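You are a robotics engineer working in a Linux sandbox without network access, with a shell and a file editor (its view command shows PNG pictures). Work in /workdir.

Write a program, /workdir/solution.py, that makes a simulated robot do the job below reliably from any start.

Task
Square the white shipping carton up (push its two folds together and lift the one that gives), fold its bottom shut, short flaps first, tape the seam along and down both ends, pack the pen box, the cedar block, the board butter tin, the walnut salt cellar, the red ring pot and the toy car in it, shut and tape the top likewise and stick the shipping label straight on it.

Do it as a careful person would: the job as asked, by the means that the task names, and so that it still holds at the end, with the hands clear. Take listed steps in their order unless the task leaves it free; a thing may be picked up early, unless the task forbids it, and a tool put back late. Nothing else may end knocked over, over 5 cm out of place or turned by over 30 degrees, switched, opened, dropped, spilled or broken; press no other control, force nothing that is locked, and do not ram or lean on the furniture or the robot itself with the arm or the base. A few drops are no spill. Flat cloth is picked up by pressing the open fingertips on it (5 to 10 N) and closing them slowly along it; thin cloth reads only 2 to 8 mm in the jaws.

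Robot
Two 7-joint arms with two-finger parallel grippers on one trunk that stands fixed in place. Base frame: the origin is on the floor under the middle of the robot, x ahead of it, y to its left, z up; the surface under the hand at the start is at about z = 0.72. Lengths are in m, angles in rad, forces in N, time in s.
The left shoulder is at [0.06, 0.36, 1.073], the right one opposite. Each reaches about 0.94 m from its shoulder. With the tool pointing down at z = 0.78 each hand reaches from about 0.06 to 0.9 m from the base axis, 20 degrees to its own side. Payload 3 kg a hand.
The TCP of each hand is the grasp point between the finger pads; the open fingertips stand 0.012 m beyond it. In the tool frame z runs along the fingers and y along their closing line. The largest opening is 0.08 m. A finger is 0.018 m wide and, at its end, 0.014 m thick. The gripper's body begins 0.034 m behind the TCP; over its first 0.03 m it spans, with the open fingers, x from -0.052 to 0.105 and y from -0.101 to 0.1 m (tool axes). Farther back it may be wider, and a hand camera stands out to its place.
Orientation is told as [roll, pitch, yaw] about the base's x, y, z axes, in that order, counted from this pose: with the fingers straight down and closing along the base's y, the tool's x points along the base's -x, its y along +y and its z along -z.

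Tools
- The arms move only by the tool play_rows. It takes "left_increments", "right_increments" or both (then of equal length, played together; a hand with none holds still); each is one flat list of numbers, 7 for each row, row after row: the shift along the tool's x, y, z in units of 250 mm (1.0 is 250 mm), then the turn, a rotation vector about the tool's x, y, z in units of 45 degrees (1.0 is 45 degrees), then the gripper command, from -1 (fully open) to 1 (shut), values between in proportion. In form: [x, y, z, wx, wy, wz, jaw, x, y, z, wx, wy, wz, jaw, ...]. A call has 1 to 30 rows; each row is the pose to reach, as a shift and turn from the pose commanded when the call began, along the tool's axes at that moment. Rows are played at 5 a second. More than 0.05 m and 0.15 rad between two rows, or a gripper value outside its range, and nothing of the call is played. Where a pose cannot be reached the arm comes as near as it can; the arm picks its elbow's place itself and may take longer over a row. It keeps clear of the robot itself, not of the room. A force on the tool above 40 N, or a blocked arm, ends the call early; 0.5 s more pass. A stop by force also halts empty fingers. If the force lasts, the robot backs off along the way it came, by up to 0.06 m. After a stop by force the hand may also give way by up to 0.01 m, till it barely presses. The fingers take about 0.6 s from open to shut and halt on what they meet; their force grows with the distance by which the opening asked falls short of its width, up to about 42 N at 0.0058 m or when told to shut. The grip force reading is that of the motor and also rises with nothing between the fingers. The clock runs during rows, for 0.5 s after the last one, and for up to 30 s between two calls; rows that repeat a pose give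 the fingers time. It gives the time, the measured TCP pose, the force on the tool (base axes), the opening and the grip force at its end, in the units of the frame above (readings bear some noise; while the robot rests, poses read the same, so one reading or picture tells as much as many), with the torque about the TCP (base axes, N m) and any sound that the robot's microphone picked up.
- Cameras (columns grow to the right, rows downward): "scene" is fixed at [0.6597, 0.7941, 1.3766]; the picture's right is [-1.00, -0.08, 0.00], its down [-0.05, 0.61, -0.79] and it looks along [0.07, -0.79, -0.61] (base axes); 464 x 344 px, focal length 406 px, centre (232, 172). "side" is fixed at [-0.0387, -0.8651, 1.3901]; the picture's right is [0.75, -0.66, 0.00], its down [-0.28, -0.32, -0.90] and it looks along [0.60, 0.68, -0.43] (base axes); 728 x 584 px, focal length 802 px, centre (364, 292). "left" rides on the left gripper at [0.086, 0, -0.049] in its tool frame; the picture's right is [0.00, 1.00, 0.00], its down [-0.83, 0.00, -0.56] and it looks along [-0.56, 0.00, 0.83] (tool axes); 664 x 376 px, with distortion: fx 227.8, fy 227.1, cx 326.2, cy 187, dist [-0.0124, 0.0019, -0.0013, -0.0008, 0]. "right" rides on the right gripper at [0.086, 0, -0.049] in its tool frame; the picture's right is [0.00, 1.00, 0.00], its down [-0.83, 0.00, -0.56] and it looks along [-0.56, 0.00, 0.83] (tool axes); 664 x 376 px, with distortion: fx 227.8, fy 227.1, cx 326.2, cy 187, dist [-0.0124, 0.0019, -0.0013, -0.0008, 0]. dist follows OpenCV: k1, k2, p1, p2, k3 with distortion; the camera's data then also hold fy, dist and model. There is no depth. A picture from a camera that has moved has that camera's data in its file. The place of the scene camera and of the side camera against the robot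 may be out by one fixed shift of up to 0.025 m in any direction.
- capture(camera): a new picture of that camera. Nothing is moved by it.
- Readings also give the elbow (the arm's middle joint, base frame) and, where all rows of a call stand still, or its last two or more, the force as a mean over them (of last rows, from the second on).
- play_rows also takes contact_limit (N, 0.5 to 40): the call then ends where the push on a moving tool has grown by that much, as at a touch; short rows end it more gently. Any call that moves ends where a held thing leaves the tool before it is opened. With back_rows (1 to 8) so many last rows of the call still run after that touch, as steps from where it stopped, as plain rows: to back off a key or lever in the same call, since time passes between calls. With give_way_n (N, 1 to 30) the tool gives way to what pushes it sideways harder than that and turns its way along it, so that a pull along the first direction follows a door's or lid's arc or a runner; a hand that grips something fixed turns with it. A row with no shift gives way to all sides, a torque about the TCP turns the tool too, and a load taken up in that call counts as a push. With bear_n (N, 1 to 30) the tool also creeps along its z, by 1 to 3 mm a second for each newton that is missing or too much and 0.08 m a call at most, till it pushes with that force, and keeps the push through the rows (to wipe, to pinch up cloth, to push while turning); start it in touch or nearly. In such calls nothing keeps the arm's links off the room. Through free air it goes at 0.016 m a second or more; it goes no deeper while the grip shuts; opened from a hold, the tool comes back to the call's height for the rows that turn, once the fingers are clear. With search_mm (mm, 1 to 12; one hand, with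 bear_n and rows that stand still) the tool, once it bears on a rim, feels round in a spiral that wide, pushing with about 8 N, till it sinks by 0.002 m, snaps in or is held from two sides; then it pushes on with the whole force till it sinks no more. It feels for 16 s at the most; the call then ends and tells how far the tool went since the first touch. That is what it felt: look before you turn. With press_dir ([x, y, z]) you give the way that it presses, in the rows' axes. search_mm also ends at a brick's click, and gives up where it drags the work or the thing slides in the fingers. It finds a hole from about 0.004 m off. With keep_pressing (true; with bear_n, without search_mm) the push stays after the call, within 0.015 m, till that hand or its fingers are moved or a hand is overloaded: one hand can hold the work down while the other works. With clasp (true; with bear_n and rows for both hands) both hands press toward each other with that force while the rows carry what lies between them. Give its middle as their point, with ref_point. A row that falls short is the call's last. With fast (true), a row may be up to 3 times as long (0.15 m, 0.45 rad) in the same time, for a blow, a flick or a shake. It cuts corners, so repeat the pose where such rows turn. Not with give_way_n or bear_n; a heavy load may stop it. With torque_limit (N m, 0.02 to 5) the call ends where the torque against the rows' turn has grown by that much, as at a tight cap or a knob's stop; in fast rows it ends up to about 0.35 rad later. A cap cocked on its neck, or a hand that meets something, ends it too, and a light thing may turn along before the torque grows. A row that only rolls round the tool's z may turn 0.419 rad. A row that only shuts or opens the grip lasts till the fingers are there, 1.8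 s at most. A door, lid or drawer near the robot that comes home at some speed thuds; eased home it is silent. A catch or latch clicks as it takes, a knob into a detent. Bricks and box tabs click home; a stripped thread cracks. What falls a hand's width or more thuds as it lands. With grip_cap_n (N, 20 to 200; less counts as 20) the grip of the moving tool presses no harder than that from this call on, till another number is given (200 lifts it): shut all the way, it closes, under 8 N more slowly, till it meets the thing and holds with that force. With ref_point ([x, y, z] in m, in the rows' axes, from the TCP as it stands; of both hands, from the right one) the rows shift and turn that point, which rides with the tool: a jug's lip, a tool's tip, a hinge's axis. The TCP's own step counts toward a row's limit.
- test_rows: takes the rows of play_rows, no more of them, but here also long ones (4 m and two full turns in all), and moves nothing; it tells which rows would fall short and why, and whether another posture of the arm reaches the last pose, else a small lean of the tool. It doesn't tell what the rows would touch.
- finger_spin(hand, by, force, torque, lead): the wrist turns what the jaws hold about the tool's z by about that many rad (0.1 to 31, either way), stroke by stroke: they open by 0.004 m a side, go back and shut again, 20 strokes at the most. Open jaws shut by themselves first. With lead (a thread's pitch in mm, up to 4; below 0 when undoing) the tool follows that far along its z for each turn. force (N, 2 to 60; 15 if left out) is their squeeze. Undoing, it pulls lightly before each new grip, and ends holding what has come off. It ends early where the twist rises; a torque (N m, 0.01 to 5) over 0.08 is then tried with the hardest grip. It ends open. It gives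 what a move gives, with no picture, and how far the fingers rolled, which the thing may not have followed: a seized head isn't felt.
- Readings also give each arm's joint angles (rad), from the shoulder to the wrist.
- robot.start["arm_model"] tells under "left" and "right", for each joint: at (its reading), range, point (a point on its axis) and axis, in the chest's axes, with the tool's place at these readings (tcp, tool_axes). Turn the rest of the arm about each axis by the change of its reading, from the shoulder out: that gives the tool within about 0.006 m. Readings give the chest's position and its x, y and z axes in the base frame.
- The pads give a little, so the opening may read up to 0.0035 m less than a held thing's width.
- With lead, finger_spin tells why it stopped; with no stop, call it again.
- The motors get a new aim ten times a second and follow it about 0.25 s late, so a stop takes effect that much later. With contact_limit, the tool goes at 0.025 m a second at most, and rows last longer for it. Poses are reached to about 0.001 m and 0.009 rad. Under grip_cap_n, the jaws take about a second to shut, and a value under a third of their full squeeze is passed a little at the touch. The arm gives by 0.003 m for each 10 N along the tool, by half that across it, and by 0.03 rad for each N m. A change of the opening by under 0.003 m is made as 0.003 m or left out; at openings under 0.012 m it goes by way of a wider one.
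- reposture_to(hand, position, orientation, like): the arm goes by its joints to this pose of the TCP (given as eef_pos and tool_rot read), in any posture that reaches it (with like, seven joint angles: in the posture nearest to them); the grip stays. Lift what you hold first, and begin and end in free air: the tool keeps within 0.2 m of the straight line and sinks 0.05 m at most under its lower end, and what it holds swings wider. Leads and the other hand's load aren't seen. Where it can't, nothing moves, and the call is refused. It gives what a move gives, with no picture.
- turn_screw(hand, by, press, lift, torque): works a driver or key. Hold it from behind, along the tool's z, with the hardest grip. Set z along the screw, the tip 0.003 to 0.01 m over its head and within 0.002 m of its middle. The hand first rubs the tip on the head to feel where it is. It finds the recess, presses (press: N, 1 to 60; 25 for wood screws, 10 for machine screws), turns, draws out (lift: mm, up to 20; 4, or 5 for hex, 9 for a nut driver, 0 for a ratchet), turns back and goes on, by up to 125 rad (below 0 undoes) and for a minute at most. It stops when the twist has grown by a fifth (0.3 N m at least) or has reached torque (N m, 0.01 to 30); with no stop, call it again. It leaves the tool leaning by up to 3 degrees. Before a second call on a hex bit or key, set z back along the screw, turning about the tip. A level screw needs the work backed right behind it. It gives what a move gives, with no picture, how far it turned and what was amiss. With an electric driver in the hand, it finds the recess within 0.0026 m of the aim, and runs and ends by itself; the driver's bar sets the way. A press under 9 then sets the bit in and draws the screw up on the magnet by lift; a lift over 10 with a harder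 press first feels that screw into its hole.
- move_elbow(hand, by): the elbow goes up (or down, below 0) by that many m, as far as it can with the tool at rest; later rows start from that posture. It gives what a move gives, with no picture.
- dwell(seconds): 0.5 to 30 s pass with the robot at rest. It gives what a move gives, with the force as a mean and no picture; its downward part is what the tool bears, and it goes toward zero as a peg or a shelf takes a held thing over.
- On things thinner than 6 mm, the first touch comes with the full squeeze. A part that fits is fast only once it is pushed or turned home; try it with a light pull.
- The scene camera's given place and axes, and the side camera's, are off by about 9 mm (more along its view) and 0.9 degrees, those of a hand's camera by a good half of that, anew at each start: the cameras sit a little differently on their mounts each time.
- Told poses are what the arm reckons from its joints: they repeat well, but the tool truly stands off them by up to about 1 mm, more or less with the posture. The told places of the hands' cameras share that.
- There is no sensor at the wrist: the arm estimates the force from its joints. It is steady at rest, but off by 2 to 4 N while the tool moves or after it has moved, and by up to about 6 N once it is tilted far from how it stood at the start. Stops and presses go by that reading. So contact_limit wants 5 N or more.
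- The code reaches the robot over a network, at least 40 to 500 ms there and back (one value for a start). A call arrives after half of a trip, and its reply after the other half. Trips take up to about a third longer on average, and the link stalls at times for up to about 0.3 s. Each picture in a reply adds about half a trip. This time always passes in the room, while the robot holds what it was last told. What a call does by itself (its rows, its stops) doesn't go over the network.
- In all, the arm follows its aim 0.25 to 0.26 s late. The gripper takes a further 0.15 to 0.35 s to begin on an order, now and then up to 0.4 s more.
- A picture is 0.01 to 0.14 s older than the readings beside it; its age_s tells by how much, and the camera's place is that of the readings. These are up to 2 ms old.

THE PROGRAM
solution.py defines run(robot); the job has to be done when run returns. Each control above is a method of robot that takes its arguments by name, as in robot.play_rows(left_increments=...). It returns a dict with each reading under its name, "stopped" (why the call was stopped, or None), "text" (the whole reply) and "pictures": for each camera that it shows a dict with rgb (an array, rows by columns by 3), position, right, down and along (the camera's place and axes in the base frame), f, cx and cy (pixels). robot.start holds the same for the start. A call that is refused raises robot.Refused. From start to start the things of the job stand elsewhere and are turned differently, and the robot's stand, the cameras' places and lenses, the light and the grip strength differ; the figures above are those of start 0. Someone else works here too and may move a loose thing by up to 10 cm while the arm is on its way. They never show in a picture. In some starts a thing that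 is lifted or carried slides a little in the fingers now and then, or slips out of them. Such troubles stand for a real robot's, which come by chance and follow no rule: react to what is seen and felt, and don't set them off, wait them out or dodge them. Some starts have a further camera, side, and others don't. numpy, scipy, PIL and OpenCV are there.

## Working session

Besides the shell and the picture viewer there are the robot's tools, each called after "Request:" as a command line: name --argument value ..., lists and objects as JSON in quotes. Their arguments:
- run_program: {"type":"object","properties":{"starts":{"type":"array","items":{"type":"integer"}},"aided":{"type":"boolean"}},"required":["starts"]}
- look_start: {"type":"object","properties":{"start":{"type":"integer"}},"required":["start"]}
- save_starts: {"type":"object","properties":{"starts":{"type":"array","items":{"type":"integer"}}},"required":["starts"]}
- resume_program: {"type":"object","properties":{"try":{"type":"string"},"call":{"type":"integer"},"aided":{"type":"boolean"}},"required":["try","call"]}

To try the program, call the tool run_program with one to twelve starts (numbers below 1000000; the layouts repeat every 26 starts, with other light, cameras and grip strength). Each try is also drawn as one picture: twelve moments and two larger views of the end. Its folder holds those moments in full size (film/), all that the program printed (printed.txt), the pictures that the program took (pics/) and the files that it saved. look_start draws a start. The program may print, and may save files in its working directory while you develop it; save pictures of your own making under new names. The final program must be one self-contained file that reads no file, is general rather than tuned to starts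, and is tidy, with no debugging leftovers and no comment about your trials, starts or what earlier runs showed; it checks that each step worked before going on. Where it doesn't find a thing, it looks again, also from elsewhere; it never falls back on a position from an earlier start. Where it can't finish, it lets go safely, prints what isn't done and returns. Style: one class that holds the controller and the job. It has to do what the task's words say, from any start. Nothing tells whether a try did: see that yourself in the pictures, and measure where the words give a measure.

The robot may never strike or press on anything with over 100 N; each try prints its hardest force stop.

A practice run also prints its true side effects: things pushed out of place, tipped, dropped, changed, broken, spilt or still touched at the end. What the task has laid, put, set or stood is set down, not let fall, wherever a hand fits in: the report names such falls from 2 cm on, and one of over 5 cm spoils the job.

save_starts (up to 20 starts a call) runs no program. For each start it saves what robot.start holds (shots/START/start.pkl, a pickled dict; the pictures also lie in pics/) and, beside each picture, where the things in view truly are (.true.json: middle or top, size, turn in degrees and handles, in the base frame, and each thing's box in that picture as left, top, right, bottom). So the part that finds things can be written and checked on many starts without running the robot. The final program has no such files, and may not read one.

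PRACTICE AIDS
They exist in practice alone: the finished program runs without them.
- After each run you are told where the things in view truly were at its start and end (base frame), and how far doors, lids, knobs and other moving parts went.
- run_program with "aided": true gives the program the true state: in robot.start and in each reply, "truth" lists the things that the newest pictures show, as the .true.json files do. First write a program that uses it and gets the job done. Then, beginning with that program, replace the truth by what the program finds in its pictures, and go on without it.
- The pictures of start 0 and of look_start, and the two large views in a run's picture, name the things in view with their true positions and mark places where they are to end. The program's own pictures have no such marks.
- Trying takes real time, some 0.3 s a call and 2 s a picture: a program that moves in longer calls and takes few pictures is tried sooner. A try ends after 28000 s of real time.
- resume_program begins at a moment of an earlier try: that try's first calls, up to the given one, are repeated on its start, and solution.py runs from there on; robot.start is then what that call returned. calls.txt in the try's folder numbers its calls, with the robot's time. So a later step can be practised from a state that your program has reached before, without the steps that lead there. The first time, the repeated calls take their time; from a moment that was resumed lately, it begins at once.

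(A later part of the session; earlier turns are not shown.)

Request:
run_program --starts '[131,132,137,150,158,159,160,161]' --aided true

```text
start 131: the program ran to its end; ended at 1086 s after 564 calls; force stops 0; side effects: none; picture: runs/098_start131/film.png
truly, at the start (base frame, m): white shipping carton middle [0.728, -0.021, 0.722], turned -104.0 degrees; pen box middle [0.925, 0.225, 0.747], turned -89.0 degrees; white shipping carton inside top [0.685, -0.01, 0.808], turned -104.0 degrees; cedar block middle [0.758, 0.182, 0.746], turned -93.0 degrees; board butter tin middle [0.843, 0.273, 0.748], turned -90.0 degrees; walnut salt cellar middle [0.843, 0.179, 0.753], turned -90.0 degrees; red ring pot middle [0.758, 0.276, 0.752], turned -90.0 degrees; toy car middle [0.683, 0.227, 0.752], turned -86.0 degrees; shipping label middle [0.926, -0.286, 0.795], turned -102.0 degrees; white shipping carton back bottom flap middle [0.596, -0.162, 0.732], turned to 0.0 degrees (shut 90.0, open 0.0); white shipping carton right bottom flap middle [0.591, -0.197, 0.725], turned to -0.0 degrees (shut 90.0, open 0.0); white shipping carton back wall middle [0.687, -0.185, 0.732], turned to 178.0 degrees (shut 90.0, open 0.0); white shipping carton right wall middle [0.678, -0.22, 0.725], turned to 2.0 degrees (shut 90.0, open 0.0); white shipping carton right top flap middle [0.765, -0.241, 0.725], turned to -0.0 degrees (shut 90.0, open 0.0); white shipping carton back top flap middle [0.778, -0.208, 0.732], turned to 0.0 degrees (shut 90.0, open 0.0); white shipping carton front bottom flap middle [0.637, 0.002, 0.722], turned to 0.0 degrees (shut 90.0, open 0.0)
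truly, at the end (base frame, m): white shipping carton middle [0.646, -0.16, 0.772], turned 169.0 degrees; pen box middle [0.578, -0.064, 0.739], turned -89.0 degrees; white shipping carton inside top [0.663, -0.075, 0.728], turned 169.0 degrees; cedar block middle [0.767, -0.057, 0.738], turned -101.0 degrees; board butter tin middle [0.719, -0.055, 0.74], turned -101.0 degrees; walnut salt cellar middle [0.743, -0.121, 0.746], turned -146.0 degrees; red ring pot middle [0.667, -0.106, 0.741], turned -102.0 degrees; toy car middle [0.641, -0.043, 0.743], turned -102.0 degrees; shipping label middle [0.926, -0.286, 0.795], turned -102.0 degrees; white shipping carton front top flap middle [0.646, -0.16, 0.866], turned to 0.1 degrees (shut 90.0, open 0.0); white shipping carton back top flap middle [0.68, 0.011, 0.866], turned to -0.5 degrees (shut 90.0, open 0.0); white shipping carton right top flap middle [0.543, -0.051, 0.862], turned to -0.6 degrees (shut 90.0, open 0.0); red tape gun middle [0.761, -0.482, 0.749], turned -8.0 degrees; white shipping carton back wall middle [0.68, 0.01, 0.772], turned to 90.1 degrees (shut 90.0, open 0.0); order board middle [0.803, 0.226, 0.727], turned -90.0 degrees; white shipping carton right wall middle [0.543, -0.051, 0.772], turned to 89.9 degrees (shut 90.0, open 0.0)
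truly, parts that move: white shipping carton back bottom flap turns from 90 (shut) to 0 (open) degrees: 0 at the start, -0.6 to 90.3 on the way, 90.1 at the end; white shipping carton right bottom flap turns from 90 (shut) to 0 (open) degrees: -0 at the start, -0 to 123.6 on the way, 89.8 at the end; white shipping carton back wall turns from 90 (shut) to 0 (open) degrees: 178 at the start, 45.1 to 178 on the way, 90.1 at the end; white shipping carton right wall turns from 90 (shut) to 0 (open) degrees: 2 at the start, 2 to 134.9 on the way, 89.9 at the end; white shipping carton right top flap turns from 90 (shut) to 0 (open) degrees: -0 at the start, -0.6 to -0 on the way, -0.6 at the end; white shipping carton back top flap turns from 90 (shut) to 0 (open) degrees: 0 at the start, -0.5 to 0.2 on the way, -0.5 at the end; white shipping carton front bottom flap turns from 90 (shut) to 0 (open) degrees: 0 at the start, -1.5 to 90.3 on the way, 90.1 at the end; white shipping carton left bottom flap turns from 90 (shut) to 0 (open) degrees: 0 at the start, -0.2 to 124.3 on the way, 89.8 at the end
While trying to pack the pen box: the walnut salt cellar is not where it was seen
While trying to pack the pen box: test drop
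-- 11 pack the pen box: 3 tries, call 382
The job is done.
== end call=564 t=1086 real=1275

start 132: the program ran to its end; ended at 1173 s after 585 calls; force stops 0; side effects: none; picture: runs/098_start132/film.png
truly, at the start (base frame, m): white shipping carton middle [0.719, -0.033, 0.722], turned -90.0 degrees; pen box middle [0.887, 0.225, 0.747], turned -89.0 degrees; white shipping carton inside top [0.674, -0.033, 0.808], turned -90.0 degrees; cedar block middle [0.72, 0.181, 0.746], turned -93.0 degrees; board butter tin middle [0.805, 0.273, 0.748], turned -90.0 degrees; walnut salt cellar middle [0.805, 0.179, 0.753], turned -90.0 degrees; red ring pot middle [0.72, 0.275, 0.752], turned -90.0 degrees; toy car middle [0.645, 0.225, 0.752], turned -86.0 degrees; shipping label middle [0.941, -0.307, 0.795], turned -88.0 degrees; white shipping carton back bottom flap middle [0.625, -0.203, 0.732], turned to 0.0 degrees (shut 90.0, open 0.0); white shipping carton right bottom flap middle [0.629, -0.238, 0.725], turned to -0.0 degrees (shut 90.0, open 0.0); white shipping carton back wall middle [0.719, -0.202, 0.732], turned to 178.0 degrees (shut 90.0, open 0.0); order board middle [0.765, 0.225, 0.727], turned -90.0 degrees; white shipping carton right wall middle [0.719, -0.238, 0.725], turned to 2.0 degrees (shut 90.0, open 0.0); white shipping carton front bottom flap middle [0.625, -0.033, 0.722], turned to 0.0 degrees (shut 90.0, open 0.0); white shipping carton left bottom flap middle [0.629, 0.002, 0.729], turned to 0.0 degrees (shut 90.0, open 0.0)
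truly, at the end (base frame, m): white shipping carton middle [0.644, -0.161, 0.772], turned 169.0 degrees; pen box middle [0.588, -0.071, 0.739], turned 103.0 degrees; white shipping carton inside top [0.66, -0.076, 0.728], turned 169.0 degrees; cedar block middle [0.763, -0.062, 0.738], turned -100.0 degrees; board butter tin middle [0.707, -0.058, 0.74], turned -43.0 degrees; walnut salt cellar middle [0.738, -0.123, 0.746], turned -74.0 degrees; red ring pot middle [0.666, -0.109, 0.741], turned -100.0 degrees; toy car middle [0.64, -0.054, 0.743], turned -93.0 degrees; shipping label middle [0.941, -0.307, 0.795], turned -88.0 degrees; white shipping carton front top flap middle [0.644, -0.162, 0.866], turned to -0.3 degrees (shut 90.0, open 0.0); white shipping carton back top flap middle [0.676, 0.009, 0.866], turned to 0.6 degrees (shut 90.0, open 0.0); white shipping carton right top flap middle [0.54, -0.054, 0.862], turned to -0.6 degrees (shut 90.0, open 0.0); order board middle [0.765, 0.225, 0.727], turned -90.0 degrees; white shipping carton back wall middle [0.676, 0.009, 0.772], turned to 90.1 degrees (shut 90.0, open 0.0); white shipping carton right wall middle [0.54, -0.054, 0.772], turned to 89.9 degrees (shut 90.0, open 0.0); white shipping carton left top flap middle [0.781, -0.098, 0.862], turned to -1.4 degrees (shut 90.0, open 0.0)
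truly, parts that move: white shipping carton back bottom flap turns from 90 (shut) to 0 (open) degrees: 0 at the start, -0.2 to 90.3 on the way, 90.1 at the end; white shipping carton right bottom flap turns from 90 (shut) to 0 (open) degrees: -0 at the start, -0 to 124.3 on the way, 89.8 at the end; white shipping carton back wall turns from 90 (shut) to 0 (open) degrees: 178 at the start, 45 to 178 on the way, 90.1 at the end; white shipping carton right wall turns from 90 (shut) to 0 (open) degrees: 2 at the start, 2 to 135 on the way, 89.9 at the end; white shipping carton front bottom flap turns from 90 (shut) to 0 (open) degrees: 0 at the start, -2.2 to 90.3 on the way, 90.1 at the end; white shipping carton left bottom flap turns from 90 (shut) to 0 (open) degrees: 0 at the start, -0.3 to 123.1 on the way, 89.8 at the end; white shipping carton left wall turns from 90 (shut) to 0 (open) degrees: 2 at the start, 2 to 92.2 on the way, 89.9 at the end; white shipping carton right top flap turns from 90 (shut) to 0 (open) degrees: -0 at the start, -0.6 to -0 on the way, -0.6 at the end
While trying to pack the pen box: the jaws missed the pen box
While trying to pack the pen box: test drop
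-- 11 pack the pen box: 3 tries, call 379
The job is done.
== end call=585 t=1173 real=1371

start 137: the program ran to its end; ended at 1094 s after 553 calls; force stops 0; side effects: none; picture: runs/098_start137/film.png
truly, at the start (base frame, m): white shipping carton middle [0.69, -0.063, 0.722], turned -90.0 degrees; pen box middle [0.887, 0.225, 0.747], turned -89.0 degrees; white shipping carton inside top [0.645, -0.063, 0.808], turned -90.0 degrees; cedar block middle [0.72, 0.181, 0.746], turned -93.0 degrees; board butter tin middle [0.805, 0.273, 0.748], turned -90.0 degrees; walnut salt cellar middle [0.805, 0.179, 0.753], turned -90.0 degrees; red ring pot middle [0.72, 0.275, 0.752], turned -90.0 degrees; toy car middle [0.645, 0.225, 0.752], turned -86.0 degrees; shipping label middle [0.949, -0.261, 0.795], turned -87.0 degrees; white shipping carton back bottom flap middle [0.595, -0.232, 0.732], turned to 0.0 degrees (shut 90.0, open 0.0); white shipping carton back wall middle [0.689, -0.233, 0.732], turned to 178.0 degrees (shut 90.0, open 0.0); white shipping carton right bottom flap middle [0.599, -0.267, 0.725], turned to -0.0 degrees (shut 90.0, open 0.0); white shipping carton back top flap middle [0.783, -0.233, 0.732], turned to 0.0 degrees (shut 90.0, open 0.0); order board middle [0.765, 0.225, 0.727], turned -90.0 degrees; white shipping carton front bottom flap middle [0.596, -0.062, 0.722], turned to 0.0 degrees (shut 90.0, open 0.0); white shipping carton left bottom flap middle [0.6, -0.027, 0.729], turned to 0.0 degrees (shut 90.0, open 0.0)
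truly, at the end (base frame, m): white shipping carton middle [0.644, -0.162, 0.772], turned 169.0 degrees; pen box middle [0.591, -0.073, 0.739], turned -75.0 degrees; white shipping carton inside top [0.661, -0.077, 0.728], turned 169.0 degrees; cedar block middle [0.764, -0.064, 0.738], turned -101.0 degrees; board butter tin middle [0.713, -0.058, 0.74], turned -84.0 degrees; walnut salt cellar middle [0.738, -0.122, 0.746], turned -92.0 degrees; red ring pot middle [0.666, -0.11, 0.741], turned -102.0 degrees; toy car middle [0.642, -0.049, 0.743], turned -91.0 degrees; shipping label middle [0.949, -0.261, 0.795], turned -87.0 degrees; white shipping carton front top flap middle [0.644, -0.162, 0.866], turned to -0.2 degrees (shut 90.0, open 0.0); white shipping carton back top flap middle [0.677, 0.008, 0.866], turned to -0.2 degrees (shut 90.0, open 0.0); white shipping carton right top flap middle [0.541, -0.054, 0.862], turned to -0.0 degrees (shut 90.0, open 0.0); red tape gun middle [0.744, -0.457, 0.749], turned -2.0 degrees; order board middle [0.765, 0.225, 0.727], turned -90.0 degrees; white shipping carton back wall middle [0.677, 0.008, 0.772], turned to 90.1 degrees (shut 90.0, open 0.0); white shipping carton right wall middle [0.541, -0.054, 0.772], turned to 89.9 degrees (shut 90.0, open 0.0)
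truly, parts that move: white shipping carton back bottom flap turns from 90 (shut) to 0 (open) degrees: 0 at the start, -0.3 to 90.3 on the way, 90.1 at the end; white shipping carton back wall turns from 90 (shut) to 0 (open) degrees: 178 at the start, 45 to 178 on the way, 90.1 at the end; white shipping carton right bottom flap turns from 90 (shut) to 0 (open) degrees: -0 at the start, -0 to 123.9 on the way, 89.8 at the end; white shipping carton back top flap turns from 90 (shut) to 0 (open) degrees: 0 at the start, -0.2 to 0.6 on the way, -0.2 at the end; white shipping carton front bottom flap turns from 90 (shut) to 0 (open) degrees: 0 at the start, -1.3 to 90.3 on the way, 90.1 at the end; white shipping carton left bottom flap turns from 90 (shut) to 0 (open) degrees: 0 at the start, -0.2 to 124 on the way, 89.8 at the end; white shipping carton left wall turns from 90 (shut) to 0 (open) degrees: 2 at the start, 2 to 91.3 on the way, 89.9 at the end; white shipping carton right wall turns from 90 (shut) to 0 (open) degrees: 2 at the start, 2 to 135 on the way, 89.9 at the end
While trying to pack the pen box: test drop
While trying to pack the pen box: the pen box is not where it was seen
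-- 11 pack the pen box: 3 tries, call 359
The job is done.
== end call=553 t=1094 real=1287

start 150: the program ran to its end; ended at 925 s after 466 calls; force stops 0; side effects: none; picture: runs/098_start150/film.png
truly, at the start (base frame, m): white shipping carton middle [0.74, -0.035, 0.722], turned -90.0 degrees; pen box middle [0.887, 0.225, 0.747], turned -89.0 degrees; white shipping carton inside top [0.695, -0.035, 0.808], turned -90.0 degrees; cedar block middle [0.72, 0.181, 0.746], turned -93.0 degrees; board butter tin middle [0.805, 0.273, 0.748], turned -90.0 degrees; walnut salt cellar middle [0.805, 0.179, 0.753], turned -90.0 degrees; red ring pot middle [0.72, 0.275, 0.752], turned -90.0 degrees; toy car middle [0.645, 0.225, 0.752], turned -86.0 degrees; shipping label middle [0.924, -0.32, 0.795], turned -90.0 degrees; white shipping carton back bottom flap middle [0.646, -0.205, 0.732], turned to 0.0 degrees (shut 90.0, open 0.0); white shipping carton front bottom flap middle [0.646, -0.035, 0.722], turned to 0.0 degrees (shut 90.0, open 0.0); order board middle [0.765, 0.225, 0.727], turned -90.0 degrees; white shipping carton left bottom flap middle [0.65, 0.0, 0.729], turned to 0.0 degrees (shut 90.0, open 0.0); white shipping carton back wall middle [0.74, -0.205, 0.732], turned to 178.0 degrees (shut 90.0, open 0.0); white shipping carton left wall middle [0.74, 0.0, 0.729], turned to 2.0 degrees (shut 90.0, open 0.0); white shipping carton back top flap middle [0.834, -0.205, 0.732], turned to 0.0 degrees (shut 90.0, open 0.0)
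truly, at the end (base frame, m): white shipping carton middle [0.648, -0.165, 0.772], turned 169.0 degrees; pen box middle [0.587, -0.071, 0.739], turned 97.0 degrees; white shipping carton inside top [0.665, -0.08, 0.728], turned 169.0 degrees; cedar block middle [0.769, -0.065, 0.738], turned -101.0 degrees; board butter tin middle [0.716, -0.062, 0.74], turned -100.0 degrees; walnut salt cellar middle [0.743, -0.128, 0.746], turned -98.0 degrees; red ring pot middle [0.669, -0.113, 0.741], turned -101.0 degrees; toy car middle [0.643, -0.049, 0.743], turned -102.0 degrees; shipping label middle [0.924, -0.32, 0.795], turned -90.0 degrees; white shipping carton front top flap middle [0.648, -0.165, 0.866], turned to -0.8 degrees (shut 90.0, open 0.0); white shipping carton back top flap middle [0.682, 0.005, 0.866], turned to 0.8 degrees (shut 90.0, open 0.0); white shipping carton right top flap middle [0.546, -0.056, 0.862], turned to -0.0 degrees (shut 90.0, open 0.0); order board middle [0.765, 0.225, 0.727], turned -90.0 degrees; red tape gun middle [0.775, -0.449, 0.749], turned 0.0 degrees; white shipping carton back wall middle [0.682, 0.006, 0.772], turned to 90.1 degrees (shut 90.0, open 0.0); white shipping carton right wall middle [0.546, -0.056, 0.772], turned to 89.9 degrees (shut 90.0, open 0.0)
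truly, parts that move: white shipping carton back bottom flap turns from 90 (shut) to 0 (open) degrees: 0 at the start, -0.4 to 90.3 on the way, 90.1 at the end; white shipping carton front bottom flap turns from 90 (shut) to 0 (open) degrees: 0 at the start, -1.5 to 90.3 on the way, 90.1 at the end; white shipping carton left bottom flap turns from 90 (shut) to 0 (open) degrees: 0 at the start, -0.1 to 123.6 on the way, 89.8 at the end; white shipping carton back wall turns from 90 (shut) to 0 (open) degrees: 178 at the start, 45.2 to 178 on the way, 90.1 at the end; white shipping carton left wall turns from 90 (shut) to 0 (open) degrees: 2 at the start, 2 to 91.1 on the way, 89.9 at the end; white shipping carton back top flap turns from 90 (shut) to 0 (open) degrees: 0 at the start, 0 to 1.1 on the way, 0.8 at the end; white shipping carton left top flap turns from 90 (shut) to 0 (open) degrees: 0 at the start, -0.9 to 0 on the way, -0.9 at the end; white shipping carton right bottom flap turns from 90 (shut) to 0 (open) degrees: -0 at the start, -0 to 125.4 on the way, 89.9 at the end
While trying to pack the pen box: test drop
-- 11 pack the pen box: 2 tries, call 307
The job is done.
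== end call=466 t=926 real=1135

start 158: the program ran to its end; ended at 1031 s after 471 calls; force stops 0; side effects: none; picture: runs/098_start158/film.png
truly, at the start (base frame, m): white shipping carton middle [0.719, -0.033, 0.722], turned -90.0 degrees; pen box middle [0.887, 0.225, 0.747], turned -89.0 degrees; white shipping carton inside top [0.674, -0.033, 0.808], turned -90.0 degrees; cedar block middle [0.72, 0.181, 0.746], turned -93.0 degrees; board butter tin middle [0.805, 0.273, 0.748], turned -90.0 degrees; walnut salt cellar middle [0.805, 0.179, 0.753], turned -90.0 degrees; red ring pot middle [0.72, 0.275, 0.752], turned -90.0 degrees; toy car middle [0.645, 0.225, 0.752], turned -86.0 degrees; shipping label middle [0.941, -0.307, 0.795], turned -88.0 degrees; white shipping carton back bottom flap middle [0.625, -0.203, 0.732], turned to 0.0 degrees (shut 90.0, open 0.0); order board middle [0.765, 0.225, 0.727], turned -90.0 degrees; white shipping carton front bottom flap middle [0.625, -0.033, 0.722], turned to 0.0 degrees (shut 90.0, open 0.0); white shipping carton right bottom flap middle [0.629, -0.238, 0.725], turned to -0.0 degrees (shut 90.0, open 0.0); white shipping carton left bottom flap middle [0.629, 0.002, 0.729], turned to 0.0 degrees (shut 90.0, open 0.0); white shipping carton back wall middle [0.719, -0.202, 0.732], turned to 178.0 degrees (shut 90.0, open 0.0); white shipping carton right wall middle [0.719, -0.238, 0.725], turned to 2.0 degrees (shut 90.0, open 0.0)
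truly, at the end (base frame, m): white shipping carton middle [0.644, -0.164, 0.772], turned 170.0 degrees; pen box middle [0.586, -0.073, 0.739], turned -79.0 degrees; white shipping carton inside top [0.66, -0.079, 0.728], turned 170.0 degrees; cedar block middle [0.763, -0.062, 0.738], turned -100.0 degrees; board butter tin middle [0.699, -0.056, 0.74], turned -95.0 degrees; walnut salt cellar middle [0.74, -0.124, 0.746], turned -92.0 degrees; red ring pot middle [0.666, -0.111, 0.741], turned -102.0 degrees; toy car middle [0.637, -0.054, 0.743], turned -94.0 degrees; shipping label middle [0.941, -0.307, 0.795], turned -88.0 degrees; white shipping carton front top flap middle [0.644, -0.165, 0.866], turned to -0.6 degrees (shut 90.0, open 0.0); white shipping carton back top flap middle [0.675, 0.006, 0.866], turned to 0.2 degrees (shut 90.0, open 0.0); white shipping carton right top flap middle [0.54, -0.057, 0.862], turned to -0.0 degrees (shut 90.0, open 0.0); order board middle [0.765, 0.225, 0.727], turned -90.0 degrees; white shipping carton back wall middle [0.675, 0.007, 0.772], turned to 90.3 degrees (shut 90.0, open 0.0); white shipping carton left top flap middle [0.78, -0.101, 0.862], turned to -0.8 degrees (shut 90.0, open 0.0); white shipping carton right wall middle [0.54, -0.057, 0.772], turned to 89.7 degrees (shut 90.0, open 0.0)
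truly, parts that move: white shipping carton back bottom flap turns from 90 (shut) to 0 (open) degrees: 0 at the start, -0.7 to 90.3 on the way, 90 at the end; white shipping carton front bottom flap turns from 90 (shut) to 0 (open) degrees: 0 at the start, -1.9 to 90.3 on the way, 90 at the end; white shipping carton right bottom flap turns from 90 (shut) to 0 (open) degrees: -0 at the start, -0 to 123.5 on the way, 89.8 at the end; white shipping carton left bottom flap turns from 90 (shut) to 0 (open) degrees: 0 at the start, -0.3 to 123.8 on the way, 89.8 at the end; white shipping carton back wall turns from 90 (shut) to 0 (open) degrees: 178 at the start, 45.1 to 178 on the way, 90.3 at the end; white shipping carton right wall turns from 90 (shut) to 0 (open) degrees: 2 at the start, 2 to 134.9 on the way, 89.7 at the end; white shipping carton left wall turns from 90 (shut) to 0 (open) degrees: 2 at the start, 2 to 91.2 on the way, 89.7 at the end; white shipping carton right top flap turns from 90 (shut) to 0 (open) degrees: -0 at the start, -0 to -0 on the way, -0 at the end
While trying to pack the pen box: test drop
-- 11 pack the pen box: 2 tries, call 312
The job is done.
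== end call=471 t=1031 real=1229

start 159: the program ran to its end; ended at 1125 s after 585 calls; force stops 0; side effects: none; picture: runs/098_start159/film.png
truly, at the start (base frame, m): white shipping carton middle [0.686, -0.066, 0.722], turned -79.0 degrees; pen box middle [0.908, 0.206, 0.747], turned -97.0 degrees; white shipping carton inside top [0.642, -0.074, 0.808], turned -79.0 degrees; cedar block middle [0.736, 0.185, 0.746], turned -101.0 degrees; board butter tin middle [0.833, 0.265, 0.748], turned -98.0 degrees; walnut salt cellar middle [0.82, 0.172, 0.753], turned -98.0 degrees; red ring pot middle [0.749, 0.278, 0.752], turned -98.0 degrees; toy car middle [0.668, 0.239, 0.752], turned -94.0 degrees; shipping label middle [0.952, -0.303, 0.795], turned -85.0 degrees; white shipping carton back bottom flap middle [0.625, -0.25, 0.732], turned to 0.0 degrees (shut 90.0, open 0.0); white shipping carton front bottom flap middle [0.594, -0.083, 0.722], turned to 0.0 degrees (shut 90.0, open 0.0); white shipping carton back wall middle [0.717, -0.233, 0.732], turned to 178.0 degrees (shut 90.0, open 0.0); white shipping carton left bottom flap middle [0.591, -0.048, 0.729], turned to 0.0 degrees (shut 90.0, open 0.0); white shipping carton left wall middle [0.68, -0.031, 0.729], turned to 2.0 degrees (shut 90.0, open 0.0); white shipping carton back top flap middle [0.81, -0.215, 0.732], turned to 0.0 degrees (shut 90.0, open 0.0); white shipping carton front top flap middle [0.778, -0.048, 0.722], turned to 0.0 degrees (shut 90.0, open 0.0)
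truly, at the end (base frame, m): white shipping carton middle [0.643, -0.17, 0.772], turned 169.0 degrees; pen box middle [0.572, -0.075, 0.739], turned -91.0 degrees; white shipping carton inside top [0.66, -0.085, 0.728], turned 169.0 degrees; cedar block middle [0.763, -0.071, 0.738], turned -101.0 degrees; board butter tin middle [0.715, -0.069, 0.74], turned -116.0 degrees; walnut salt cellar middle [0.736, -0.13, 0.746], turned -109.0 degrees; red ring pot middle [0.663, -0.117, 0.741], turned -109.0 degrees; toy car middle [0.638, -0.054, 0.743], turned -100.0 degrees; shipping label middle [0.952, -0.303, 0.795], turned -85.0 degrees; white shipping carton front top flap middle [0.643, -0.171, 0.866], turned to -1.4 degrees (shut 90.0, open 0.0); white shipping carton back top flap middle [0.676, 0.0, 0.866], turned to 0.5 degrees (shut 90.0, open 0.0); white shipping carton right top flap middle [0.54, -0.062, 0.862], turned to -0.0 degrees (shut 90.0, open 0.0); red tape gun middle [0.755, -0.466, 0.749], turned 6.0 degrees; white shipping carton back wall middle [0.676, 0.0, 0.772], turned to 90.2 degrees (shut 90.0, open 0.0); order board middle [0.787, 0.223, 0.727], turned -98.0 degrees; white shipping carton left top flap middle [0.779, -0.108, 0.862], turned to -0.5 degrees (shut 90.0, open 0.0)
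truly, parts that move: white shipping carton back bottom flap turns from 90 (shut) to 0 (open) degrees: 0 at the start, -0.3 to 90.3 on the way, 90 at the end; white shipping carton front bottom flap turns from 90 (shut) to 0 (open) degrees: 0 at the start, -1.5 to 90.3 on the way, 90 at the end; white shipping carton back wall turns from 90 (shut) to 0 (open) degrees: 178 at the start, 45.1 to 178 on the way, 90.2 at the end; white shipping carton left bottom flap turns from 90 (shut) to 0 (open) degrees: 0 at the start, -0.2 to 122.4 on the way, 89.7 at the end; white shipping carton left wall turns from 90 (shut) to 0 (open) degrees: 2 at the start, 2 to 91.5 on the way, 89.8 at the end; white shipping carton back top flap turns from 90 (shut) to 0 (open) degrees: 0 at the start, -0.1 to 1.2 on the way, 0.5 at the end; white shipping carton front top flap turns from 90 (shut) to 0 (open) degrees: 0 at the start, -1.4 to 1 on the way, -1.4 at the end; white shipping carton left top flap turns from 90 (shut) to 0 (open) degrees: 0 at the start, -0.5 to 0 on the way, -0.5 at the end
While trying to pack the pen box: test drop
While trying to pack the pen box: the jaws missed the cedar block
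-- 11 pack the pen box: 3 tries, call 403
The job is done.
== end call=585 t=1125 real=1352

start 160: the program ran to its end; ended at 863 s after 439 calls; force stops 1, the hardest at 40 N; side effects: none; picture: runs/098_start160/film.png
truly, at the start (base frame, m): white shipping carton middle [0.721, -0.053, 0.722], turned -92.0 degrees; pen box middle [0.887, 0.225, 0.747], turned -89.0 degrees; white shipping carton inside top [0.677, -0.051, 0.808], turned -92.0 degrees; cedar block middle [0.72, 0.181, 0.746], turned -93.0 degrees; board butter tin middle [0.805, 0.273, 0.748], turned -90.0 degrees; walnut salt cellar middle [0.805, 0.179, 0.753], turned -90.0 degrees; red ring pot middle [0.72, 0.275, 0.752], turned -90.0 degrees; toy car middle [0.645, 0.225, 0.752], turned -86.0 degrees; shipping label middle [0.951, -0.301, 0.795], turned -86.0 degrees; white shipping carton back bottom flap middle [0.62, -0.219, 0.732], turned to 0.0 degrees (shut 90.0, open 0.0); order board middle [0.765, 0.225, 0.727], turned -90.0 degrees; white shipping carton front bottom flap middle [0.628, -0.049, 0.722], turned to 0.0 degrees (shut 90.0, open 0.0); white shipping carton right bottom flap middle [0.623, -0.254, 0.725], turned to -0.0 degrees (shut 90.0, open 0.0); white shipping carton left bottom flap middle [0.633, -0.014, 0.729], turned to 0.0 degrees (shut 90.0, open 0.0); white shipping carton back wall middle [0.714, -0.223, 0.732], turned to 178.0 degrees (shut 90.0, open 0.0); white shipping carton right wall middle [0.713, -0.258, 0.725], turned to 2.0 degrees (shut 90.0, open 0.0)
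truly, at the end (base frame, m): white shipping carton middle [0.615, -0.379, 0.772], turned 170.0 degrees; pen box middle [0.604, -0.121, 0.732], turned -77.0 degrees; white shipping carton inside top [0.63, -0.294, 0.728], turned 170.0 degrees; cedar block middle [0.72, 0.182, 0.746], turned -92.0 degrees; board butter tin middle [0.805, 0.273, 0.748], turned -90.0 degrees; walnut salt cellar middle [0.805, 0.179, 0.753], turned -90.0 degrees; red ring pot middle [0.72, 0.275, 0.752], turned -90.0 degrees; toy car middle [0.645, 0.225, 0.752], turned -86.0 degrees; shipping label middle [0.951, -0.301, 0.795], turned -86.0 degrees; white shipping carton front top flap middle [0.615, -0.379, 0.866], turned to 0.1 degrees (shut 90.0, open 0.0); white shipping carton right top flap middle [0.509, -0.273, 0.862], turned to -0.0 degrees (shut 90.0, open 0.0); white shipping carton back top flap middle [0.644, -0.209, 0.866], turned to 1.4 degrees (shut 90.0, open 0.0); white shipping carton right wall middle [0.509, -0.273, 0.772], turned to 89.9 degrees (shut 90.0, open 0.0); white shipping carton left top flap middle [0.75, -0.314, 0.862], turned to 0.0 degrees (shut 90.0, open 0.0); white shipping carton right bottom flap middle [0.552, -0.281, 0.726], turned to 89.9 degrees (shut 90.0, open 0.0); white shipping carton front bottom flap middle [0.622, -0.337, 0.722], turned to 90.1 degrees (shut 90.0, open 0.0)
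truly, parts that move: white shipping carton back bottom flap turns from 90 (shut) to 0 (open) degrees: 0 at the start, -0.3 to 90.3 on the way, 90.1 at the end; white shipping carton front bottom flap turns from 90 (shut) to 0 (open) degrees: 0 at the start, -1.6 to 90.3 on the way, 90.1 at the end; white shipping carton right bottom flap turns from 90 (shut) to 0 (open) degrees: -0 at the start, -0 to 123.6 on the way, 89.9 at the end; white shipping carton left bottom flap turns from 90 (shut) to 0 (open) degrees: 0 at the start, -0.1 to 123.3 on the way, 89.9 at the end; white shipping carton back wall turns from 90 (shut) to 0 (open) degrees: 178 at the start, 45.2 to 178 on the way, 90.1 at the end; white shipping carton right wall turns from 90 (shut) to 0 (open) degrees: 2 at the start, 2 to 134.8 on the way, 89.9 at the end; white shipping carton left wall turns from 90 (shut) to 0 (open) degrees: 2 at the start, 2 to 90.9 on the way, 89.9 at the end; white shipping carton right top flap turns from 90 (shut) to 0 (open) degrees: -0 at the start, -0 to -0 on the way, -0 at the end
While trying to tape the bottom: stopped in row 4 (right hand): the force on the tool passed its limit at 40 N (the readings are from after the stop); the commanded pose is now the measured one
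While trying to pack the pen box: test drop
While trying to pack the pen box: the carton cannot be found
While trying to pack the pen box: the carton cannot be found
While trying to pack the pen box: the carton cannot be found
While trying to pack the pen box: the carton cannot be found
-- 11 pack the pen box: 5 tries, call 434
Not done: pack the pen box; pack the cedar block; pack the board butter tin; pack the walnut salt cellar; pack the red ring pot; pack the toy car; put the order board back.
== end call=439 t=863 real=1091

start 161: the program ran to its end; ended at 1402 s after 734 calls; force stops 0; side effects: wj pen box was dropped, not set down; pen box was let fall 20 cm into its place; picture: runs/098_start161/film.png
truly, at the start (base frame, m): white shipping carton middle [0.683, -0.055, 0.722], turned -77.0 degrees; pen box middle [0.929, 0.218, 0.747], turned -93.0 degrees; white shipping carton inside top [0.639, -0.066, 0.808], turned -77.0 degrees; cedar block middle [0.759, 0.184, 0.746], turned -97.0 degrees; board butter tin middle [0.85, 0.271, 0.748], turned -94.0 degrees; walnut salt cellar middle [0.844, 0.177, 0.753], turned -94.0 degrees; red ring pot middle [0.765, 0.278, 0.752], turned -94.0 degrees; toy car middle [0.687, 0.233, 0.752], turned -90.0 degrees; shipping label middle [0.933, -0.254, 0.795], turned -111.0 degrees; white shipping carton back bottom flap middle [0.63, -0.242, 0.732], turned to 0.0 degrees (shut 90.0, open 0.0); white shipping carton back wall middle [0.721, -0.221, 0.732], turned to 178.0 degrees (shut 90.0, open 0.0); white shipping carton right bottom flap middle [0.641, -0.275, 0.725], turned to -0.0 degrees (shut 90.0, open 0.0); white shipping carton right wall middle [0.729, -0.255, 0.725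], turned to 2.0 degrees (shut 90.0, open 0.0); white shipping carton front bottom flap middle [0.591, -0.077, 0.722], turned to 0.0 degrees (shut 90.0, open 0.0); white shipping carton left bottom flap middle [0.587, -0.042, 0.729], turned to 0.0 degrees (shut 90.0, open 0.0); white shipping carton back top flap middle [0.812, -0.2, 0.732], turned to 0.0 degrees (shut 90.0, open 0.0)
truly, at the end (base frame, m): white shipping carton middle [0.653, -0.165, 0.773], turned 169.0 degrees; pen box middle [0.575, -0.07, 0.739], turned 75.0 degrees; white shipping carton inside top [0.67, -0.08, 0.728], turned 169.0 degrees; cedar block middle [0.77, -0.068, 0.738], turned -96.0 degrees; board butter tin middle [0.721, -0.067, 0.74], turned -110.0 degrees; walnut salt cellar middle [0.748, -0.129, 0.746], turned -110.0 degrees; red ring pot middle [0.674, -0.113, 0.741], turned -105.0 degrees; toy car middle [0.647, -0.054, 0.743], turned -101.0 degrees; shipping label middle [0.933, -0.254, 0.795], turned -111.0 degrees; white shipping carton front top flap middle [0.653, -0.165, 0.866], turned to 0.1 degrees (shut 90.0, open 0.0); white shipping carton back top flap middle [0.686, 0.005, 0.866], turned to 1.1 degrees (shut 90.0, open 0.0); white shipping carton right top flap middle [0.55, -0.056, 0.862], turned to 0.0 degrees (shut 90.0, open 0.0); white shipping carton back wall middle [0.686, 0.005, 0.772], turned to 90.2 degrees (shut 90.0, open 0.0); red tape gun middle [0.793, -0.458, 0.749], turned 5.0 degrees; order board middle [0.807, 0.225, 0.727], turned -94.0 degrees; white shipping carton right wall middle [0.55, -0.056, 0.772], turned to 89.8 degrees (shut 90.0, open 0.0)
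truly, parts that move: white shipping carton back bottom flap turns from 90 (shut) to 0 (open) degrees: 0 at the start, -0.2 to 90.3 on the way, 89.9 at the end; white shipping carton back wall turns from 90 (shut) to 0 (open) degrees: 178 at the start, 45.2 to 178 on the way, 90.2 at the end; white shipping carton right bottom flap turns from 90 (shut) to 0 (open) degrees: -0 at the start, -0 to 124 on the way, 89.7 at the end; white shipping carton right wall turns from 90 (shut) to 0 (open) degrees: 2 at the start, 2 to 134.8 on the way, 89.8 at the end; white shipping carton front bottom flap turns from 90 (shut) to 0 (open) degrees: 0 at the start, -1.2 to 90.3 on the way, 90 at the end; white shipping carton left bottom flap turns from 90 (shut) to 0 (open) degrees: 0 at the start, -0.1 to 123.5 on the way, 89.7 at the end; white shipping carton back top flap turns from 90 (shut) to 0 (open) degrees: 0 at the start, 0 to 1.5 on the way, 1.1 at the end; white shipping carton left wall turns from 90 (shut) to 0 (open) degrees: 2 at the start, 2 to 90.8 on the way, 89.8 at the end
HEARD 143 tape the bottom thud
While trying to tape the bottom: stopped in row 10 (right hand): the held thing left the tool; the commanded pose is now the measured one
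While trying to tape the bottom: stopped in row 4 (right hand): the held thing left the tool; the commanded pose is now the measured one
While trying to tape the bottom: stopped in row 4 (right hand): the held thing left the tool; the commanded pose is now the measured one
-- 8 tape the bottom: 4 tries, call 380
HEARD 474 pack the pen box thud
While trying to pack the pen box: test drop
-- 11 pack the pen box: 2 tries, call 520
While trying to pack the toy car: stopped in row 8 (left hand): the held thing left the tool; the commanded pose is now the measured one
-- 16 pack the toy car: 2 tries, call 733
The job is done.
== end call=734 t=1401 real=1666
```

```bash
cd /workdir; cp keep/solution_091.py solution.py; grep -B5 -m1 "passed its limit" runs/098_start160/log.txt | cut -c1-200; echo; awk '/^DROP/{f=1} f{print} /cannot be found/{if(f)exit}' runs/098_start160/log.txt | grep -E "DROP|spot pen|drag_box|fit |true|STOP|While" | cut -c1-135 | head -24; echo; grep -B8 -m1 "cellar is not where" runs/098_start131/log.txt | grep -E "spot walnut|home_in" | cut -c1-130; grep -B30 -m1 "cellar is not where" runs/098_start131/log.txt | grep -E "spot walnut" | cut -c1-130; echo; grep -B7 -m1 "jaws missed the pen" runs/098_start132/log.txt | cut -c1-130
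```

```text
[175 373s] park:336 | l [0.52,0.28,1.06] e[0.3,0.1,0.0] F[0,2,0] g0.0798 
[177 381s] return_gun:1190 | r [0.774,-0.487,0.969] e[-0.4,0.4,0.0] F[-1,2,-3] g0.0220 G32 roller[0.3459,0.062] give[-0.4,0.2,0.1] 
[178 382s] put_down:352 | r [0.774,-0.487,0.969] e[-0.5,0.3,-0.3] F[-1,1,-3] g0.0220 G33 roller[0.3459,0.062] give[-0.5,0.2,-0.2] 
[179 384s] put_down:355 | r [0.774,-0.487,0.969] e[-0.5,0.3,-0.2] F[-1,1,-3] g0.0220 G33 roller[0.3459,0.062] give[-0.5,0.2,-0.1] 
[180 390s] put_down:356 | r [0.775,-0.488,0.833] e[0.0,0.0,0.0] F[0,1,0] g0.0009 G2 roller[0.3468,-0.0718] give[0.0,0.0,0.0] 
   STOP 180 stopped in row 4 (right hand): the force on the tool passed its limit at 40 N (the readings are from after the stop); the commanded pose is now the me 

DROP pack the pen box 7 22 6 [0.733 0.147 0.828]
While trying to pack the pen box: test drop
   fit [ 0.6705 -0.0774] [-10.9, 90.1, -0.0, 0.0, 2.6, 0.2] 0.86
   true [ 0.671 -0.078] -11 [0.4, 0.0, 1.4, -0.0] 
   spot pen box 0.87 [0.7288 0.0963 0.72  ] 59.3 tip0 ([0.72, 0.101, 0.755], -113.0, 18)
[293 593s] drag_box:903 | r [0.654,-0.163,0.966] e[0.1,0.3,-0.4] F[0,0,0] g0.0397 
[294 597s] drag_box:904 | r [0.654,-0.163,0.891] e[-0.1,-0.6,-0.3] F[2,1,2] g0.0397 
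[295 600s] drag_box:905 | r [0.655,-0.163,0.892] e[1.0,-0.3,-0.0] F[1,1,1] g0.0034 
[296 601s] drag_box:905 | r [0.655,-0.163,0.892] e[1.0,-0.3,-0.0] F[1,1,1] g0.0034 
[297 604s] drag_box:906 | r [0.634,-0.271,0.892] e[0.3,0.2,-0.1] F[0,3,1] g0.0034 
[298 605s] drag_box:908 | r [0.633,-0.271,0.892] e[0.2,0.3,-0.1] F[0,3,1] g0.0405 
   spot pen box 0.88 [0.7295 0.0963 0.72  ] 59.3 tip0 ([0.72, 0.101, 0.755], -113.0, 18)
   STOP 308 stopped in row 5 (left hand): the force on the tool changed by as much as was asked; the commanded pose now lies on the row
   spot pen box 0.89 [0.7243 0.073  0.72  ] 60.0 tip0 ([0.717, 0.078, 0.751], -114.0, 15)
   spot pen box 0.77 [0.7513 0.1375 0.72  ] 64.3 tip0 ([0.717, 0.078, 0.751], -114.0, 15)
   spot pen box 0.74 [0.7371 0.1111 0.72  ] 63.5 tip0 ([0.717, 0.078, 0.751], -114.0, 15)
   spot pen box 0.77 [0.7432 0.1209 0.72  ] 63.5 tip0 ([0.717, 0.078, 0.751], -114.0, 15)
   STOP 333 stopped in row 1 (left hand): the force on the tool changed by as much as was asked; the commanded pose now lies on the row
[340 680s] drag_box:903 | r [0.632,-0.272,0.967] e[-0.4,-1.1,0.2] F[0,0,-1] g0.0405 
[341 685s] drag_box:904 | r [0.632,-0.27,0.892] e[-0.9,0.4,0.1] F[0,0,1] g0.0405 
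[342 688s] drag_box:905 | r [0.632,-0.27,0.892] e[-0.8,0.3,0.1] F[0,0,1] g0.0034 
[343 689s] drag_box:905 | r [0.632,-0.27,0.892] e[-0.8,0.3,0.1] F[0,0,1] g0.0034 
[344 692s] drag_box:906 | r [0.653,-0.163,0.892] e[-0.5,0.5,0.4] F[1,-1,-1] g0.0034 
[345 694s] drag_box:908 | r [0.653,-0.163,0.892] e[-0.5,0.4,0.4] F[1,-1,-1] g0.0405 

   spot walnut salt cellar 0.77 [0.8428 0.1787 0.735 ] -90.0 tip0 ([0.843, 0.179, 0.753], -90.0, 0)
[249 495s] home_in:785 | l [0.842,0.179,0.98] e[-0.6,0.4,0.2] F[-1,-1,1] g0.0775 
[250 502s] home_in:786 | l [0.843,0.179,0.825] e[-0.0,0.1,0.3] F[-1,0,1] g0.0775 
   spot walnut salt cellar 0.15 [0.8511 0.19   0.735 ] -90.0 tip0 ([0.831, 0.267, 0.753], -93.0, 0)
   spot walnut salt cellar 0.77 [0.8428 0.1787 0.735 ] -90.0 tip0 ([0.843, 0.179, 0.753], -90.0, 0)
   spot walnut salt cellar 0.15 [0.8511 0.19   0.735 ] -90.0 tip0 ([0.831, 0.267, 0.753], -93.0, 0)

   spot pen box 0.88 [0.8638 0.2469 0.735 ] -89.2 tip0 ([0.864, 0.246, 0.747], -89.0, 0)
[234 483s] pick:1390 | l [0.864,0.273,0.795] e[0.1,0.4,0.6] F[0,-1,0] g0.0799 
[235 484s] pick:1391 | l [0.864,0.273,0.795] e[0.5,-0.1,0.6] F[0,0,0] g0.0558 
[236 486s] pick:1393 | l [0.864,0.273,0.778] e[0.0,0.0,0.0] F[0,1,0] g0.0558 
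   STOP 236 stopped in row 1 (left hand): the force on the tool changed by as much as was asked; the commanded pose now lies on th
[237 487s] pick:1397 | l [0.864,0.273,0.78] e[0.1,-0.4,0.2] F[-1,1,0] g0.0558 
[238 490s] pick:1398 | l [0.864,0.273,0.78] e[0.1,-0.3,0.1] F[-1,1,0] g0.0000 
While trying to pack the pen box: the jaws missed the pen box
```

```bash
cd /workdir; for r in 098_start161 097_start135; do grep -B1 "STOP.*held thing left" runs/$r/log.txt | grep -E "^\[" | grep " r \[" | cut -c1-150; done; echo; awk '/^\[333 /{f=1} f{print} /cannot be found/{if(f)exit}' runs/098_start160/log.txt | cut -c1-140 | grep -v -E "park|look:|find_carton" | sed -n '1,6p;13,30p'
```

```text
[143 282s] tape:1202 | r [0.75,-0.481,1.0] e[0.0,0.0,0.0] F[0,0,-3] g0.0000 thud
[204 383s] tape:1202 | r [0.755,-0.48,0.851] e[0.0,0.0,0.0] F[0,0,-1] g0.0000 
[265 490s] tape:1202 | r [0.76,-0.48,0.857] e[0.0,0.0,0.0] F[0,2,-1] g0.0000 
[143 288s] tape:1192 | r [0.75,-0.482,0.863] e[0.0,0.0,0.0] F[-2,2,0] g0.0000 
[738 1482s] park:329 | r [0.52,-0.4,1.06] e[0.0,0.0,0.0] F[0,1,0] g0.0799 thud

[333 668s] pick:1393 | l [0.754,0.145,0.77] e[0.0,0.0,0.0] F[0,0,1] g0.0560 
   STOP 333 stopped in row 1 (left hand): the force on the tool changed by as much as was asked; the commanded pose now lies on the row's li
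[334 669s] pick:1397 | l [0.754,0.145,0.771] e[-0.3,0.1,-0.6] F[0,1,-1] g0.0560 
[335 671s] pick:1398 | l [0.754,0.144,0.774] e[0.3,-0.1,1.7] F[-1,-1,2] g0.0391 
[336 672s] pick:1398 | l [0.754,0.145,0.774] e[0.4,0.1,1.7] F[-1,0,2] g0.0391 
[337 674s] pick:1402 | l [0.754,0.144,0.791] e[-0.5,-0.3,-0.5] F[0,0,-2] g0.0391 
[344 692s] drag_box:906 | r [0.653,-0.163,0.892] e[-0.5,0.5,0.4] F[1,-1,-1] g0.0034 
[345 694s] drag_box:908 | r [0.653,-0.163,0.892] e[-0.5,0.4,0.4] F[1,-1,-1] g0.0405 
[347 701s] set_down:1422 | l [0.674,-0.055,0.932] e[-0.3,-0.4,-0.4] F[0,1,1] g0.0390 
[348 708s] lower:1414 | l [0.651,-0.05,0.769] e[0.2,-0.1,0.5] F[1,2,2] g0.0391 
[349 710s] lower:1415 | l [0.651,-0.05,0.753] e[-0.1,0.1,-0.0] F[-1,1,4] g0.0391 
[350 711s] set_down:1427 | l [0.651,-0.05,0.753] e[-0.0,-0.0,-0.0] F[-1,1,4] g0.0391 
[351 712s] set_down:1431 | l [0.651,-0.05,0.753] e[-0.0,-0.0,-0.1] F[-1,0,2] g0.0483 
[352 714s] set_down:1434 | l [0.661,-0.052,0.778] e[0.1,0.0,0.0] F[1,1,0] g0.0562 
[353 717s] push_aside:1442 | l [0.661,-0.052,0.778] e[0.2,0.1,0.0] F[1,0,0] g0.0002 
[354 718s] push_aside:1443 | l [0.692,-0.058,0.777] e[0.0,0.1,-0.3] F[-1,0,0] g0.0002 
[355 720s] push_aside:1444 | l [0.692,-0.058,0.759] e[-0.4,-0.1,0.1] F[1,0,1] g0.0002 
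[356 722s] push_aside:1445 | l [0.661,-0.052,0.751] e[0.3,0.3,-0.3] F[1,1,1] g0.0002 
[357 726s] push_aside:1447 | l [0.661,-0.052,0.751] e[0.2,0.3,-0.3] F[1,1,1] g0.0720 
[358 728s] push_aside:1448 | l [0.675,-0.055,0.756] e[0.1,-0.4,0.1] F[-2,0,0] g0.0422 
[359 731s] pack:1481 | l [0.674,-0.054,0.977] e[-0.8,0.5,-0.6] F[0,0,-1] g0.0101 
[360 732s] rise:332 | l [0.674,-0.054,1.05] e[-0.8,0.2,-0.4] F[0,0,0] g0.0101 | r [0.52,-0.4,1.06] e[0.0,0.0,0.4] F[0,0,-1] g0.0800 
   fit [ 0.65   -0.1079] [-10.3, 92.3, -9.0, 4.8, 98.3, -0.5] 0.36
   fit [ 0.6462 -0.1215] [-9.3, 97.7, -1.1, 7.7, -13.0, -6.0] 0.45
```

```bash
cd /workdir; grep -h -B1 "STOP.*held thing left" runs/0[6-9]*/log.txt | grep -E "^\[" | grep " r \[" | awk '{print $3}' | sed 's/:.*//' | sort | uniq -c; echo; for r in runs/097_* runs/098_*; do grep -E "put_down:35[3-9] \| r" $r/log.txt | grep -E "put_down:(354|356)" | awk -v r=$r '{print $6, $9}' | tr '\n' ' '; echo; done | cut -c1-200 | head -20
```

```text
      1 park
      2 put_down
      1 return_gun
      2 take_gun
      7 tape











[0.725,-0.494,0.768] g0.0220 
[0.806,-0.493,0.769] g0.0220 
[0.711,-0.473,0.768] g0.0221 
[0.743,-0.466,0.769] g0.0220 
[0.806,-0.493,0.769] g0.0220 
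[0.725,-0.486,0.769] g0.0221 
[0.775,-0.488,0.833] g0.0009 [0.775,-0.488,0.769] g0.0220 
[0.75,-0.481,0.77] g0.0220 [0.755,-0.48,0.769] g0.0220 [0.76,-0.48,0.769] g0.0220 [0.765,-0.479,0.769] g0.0220 
```

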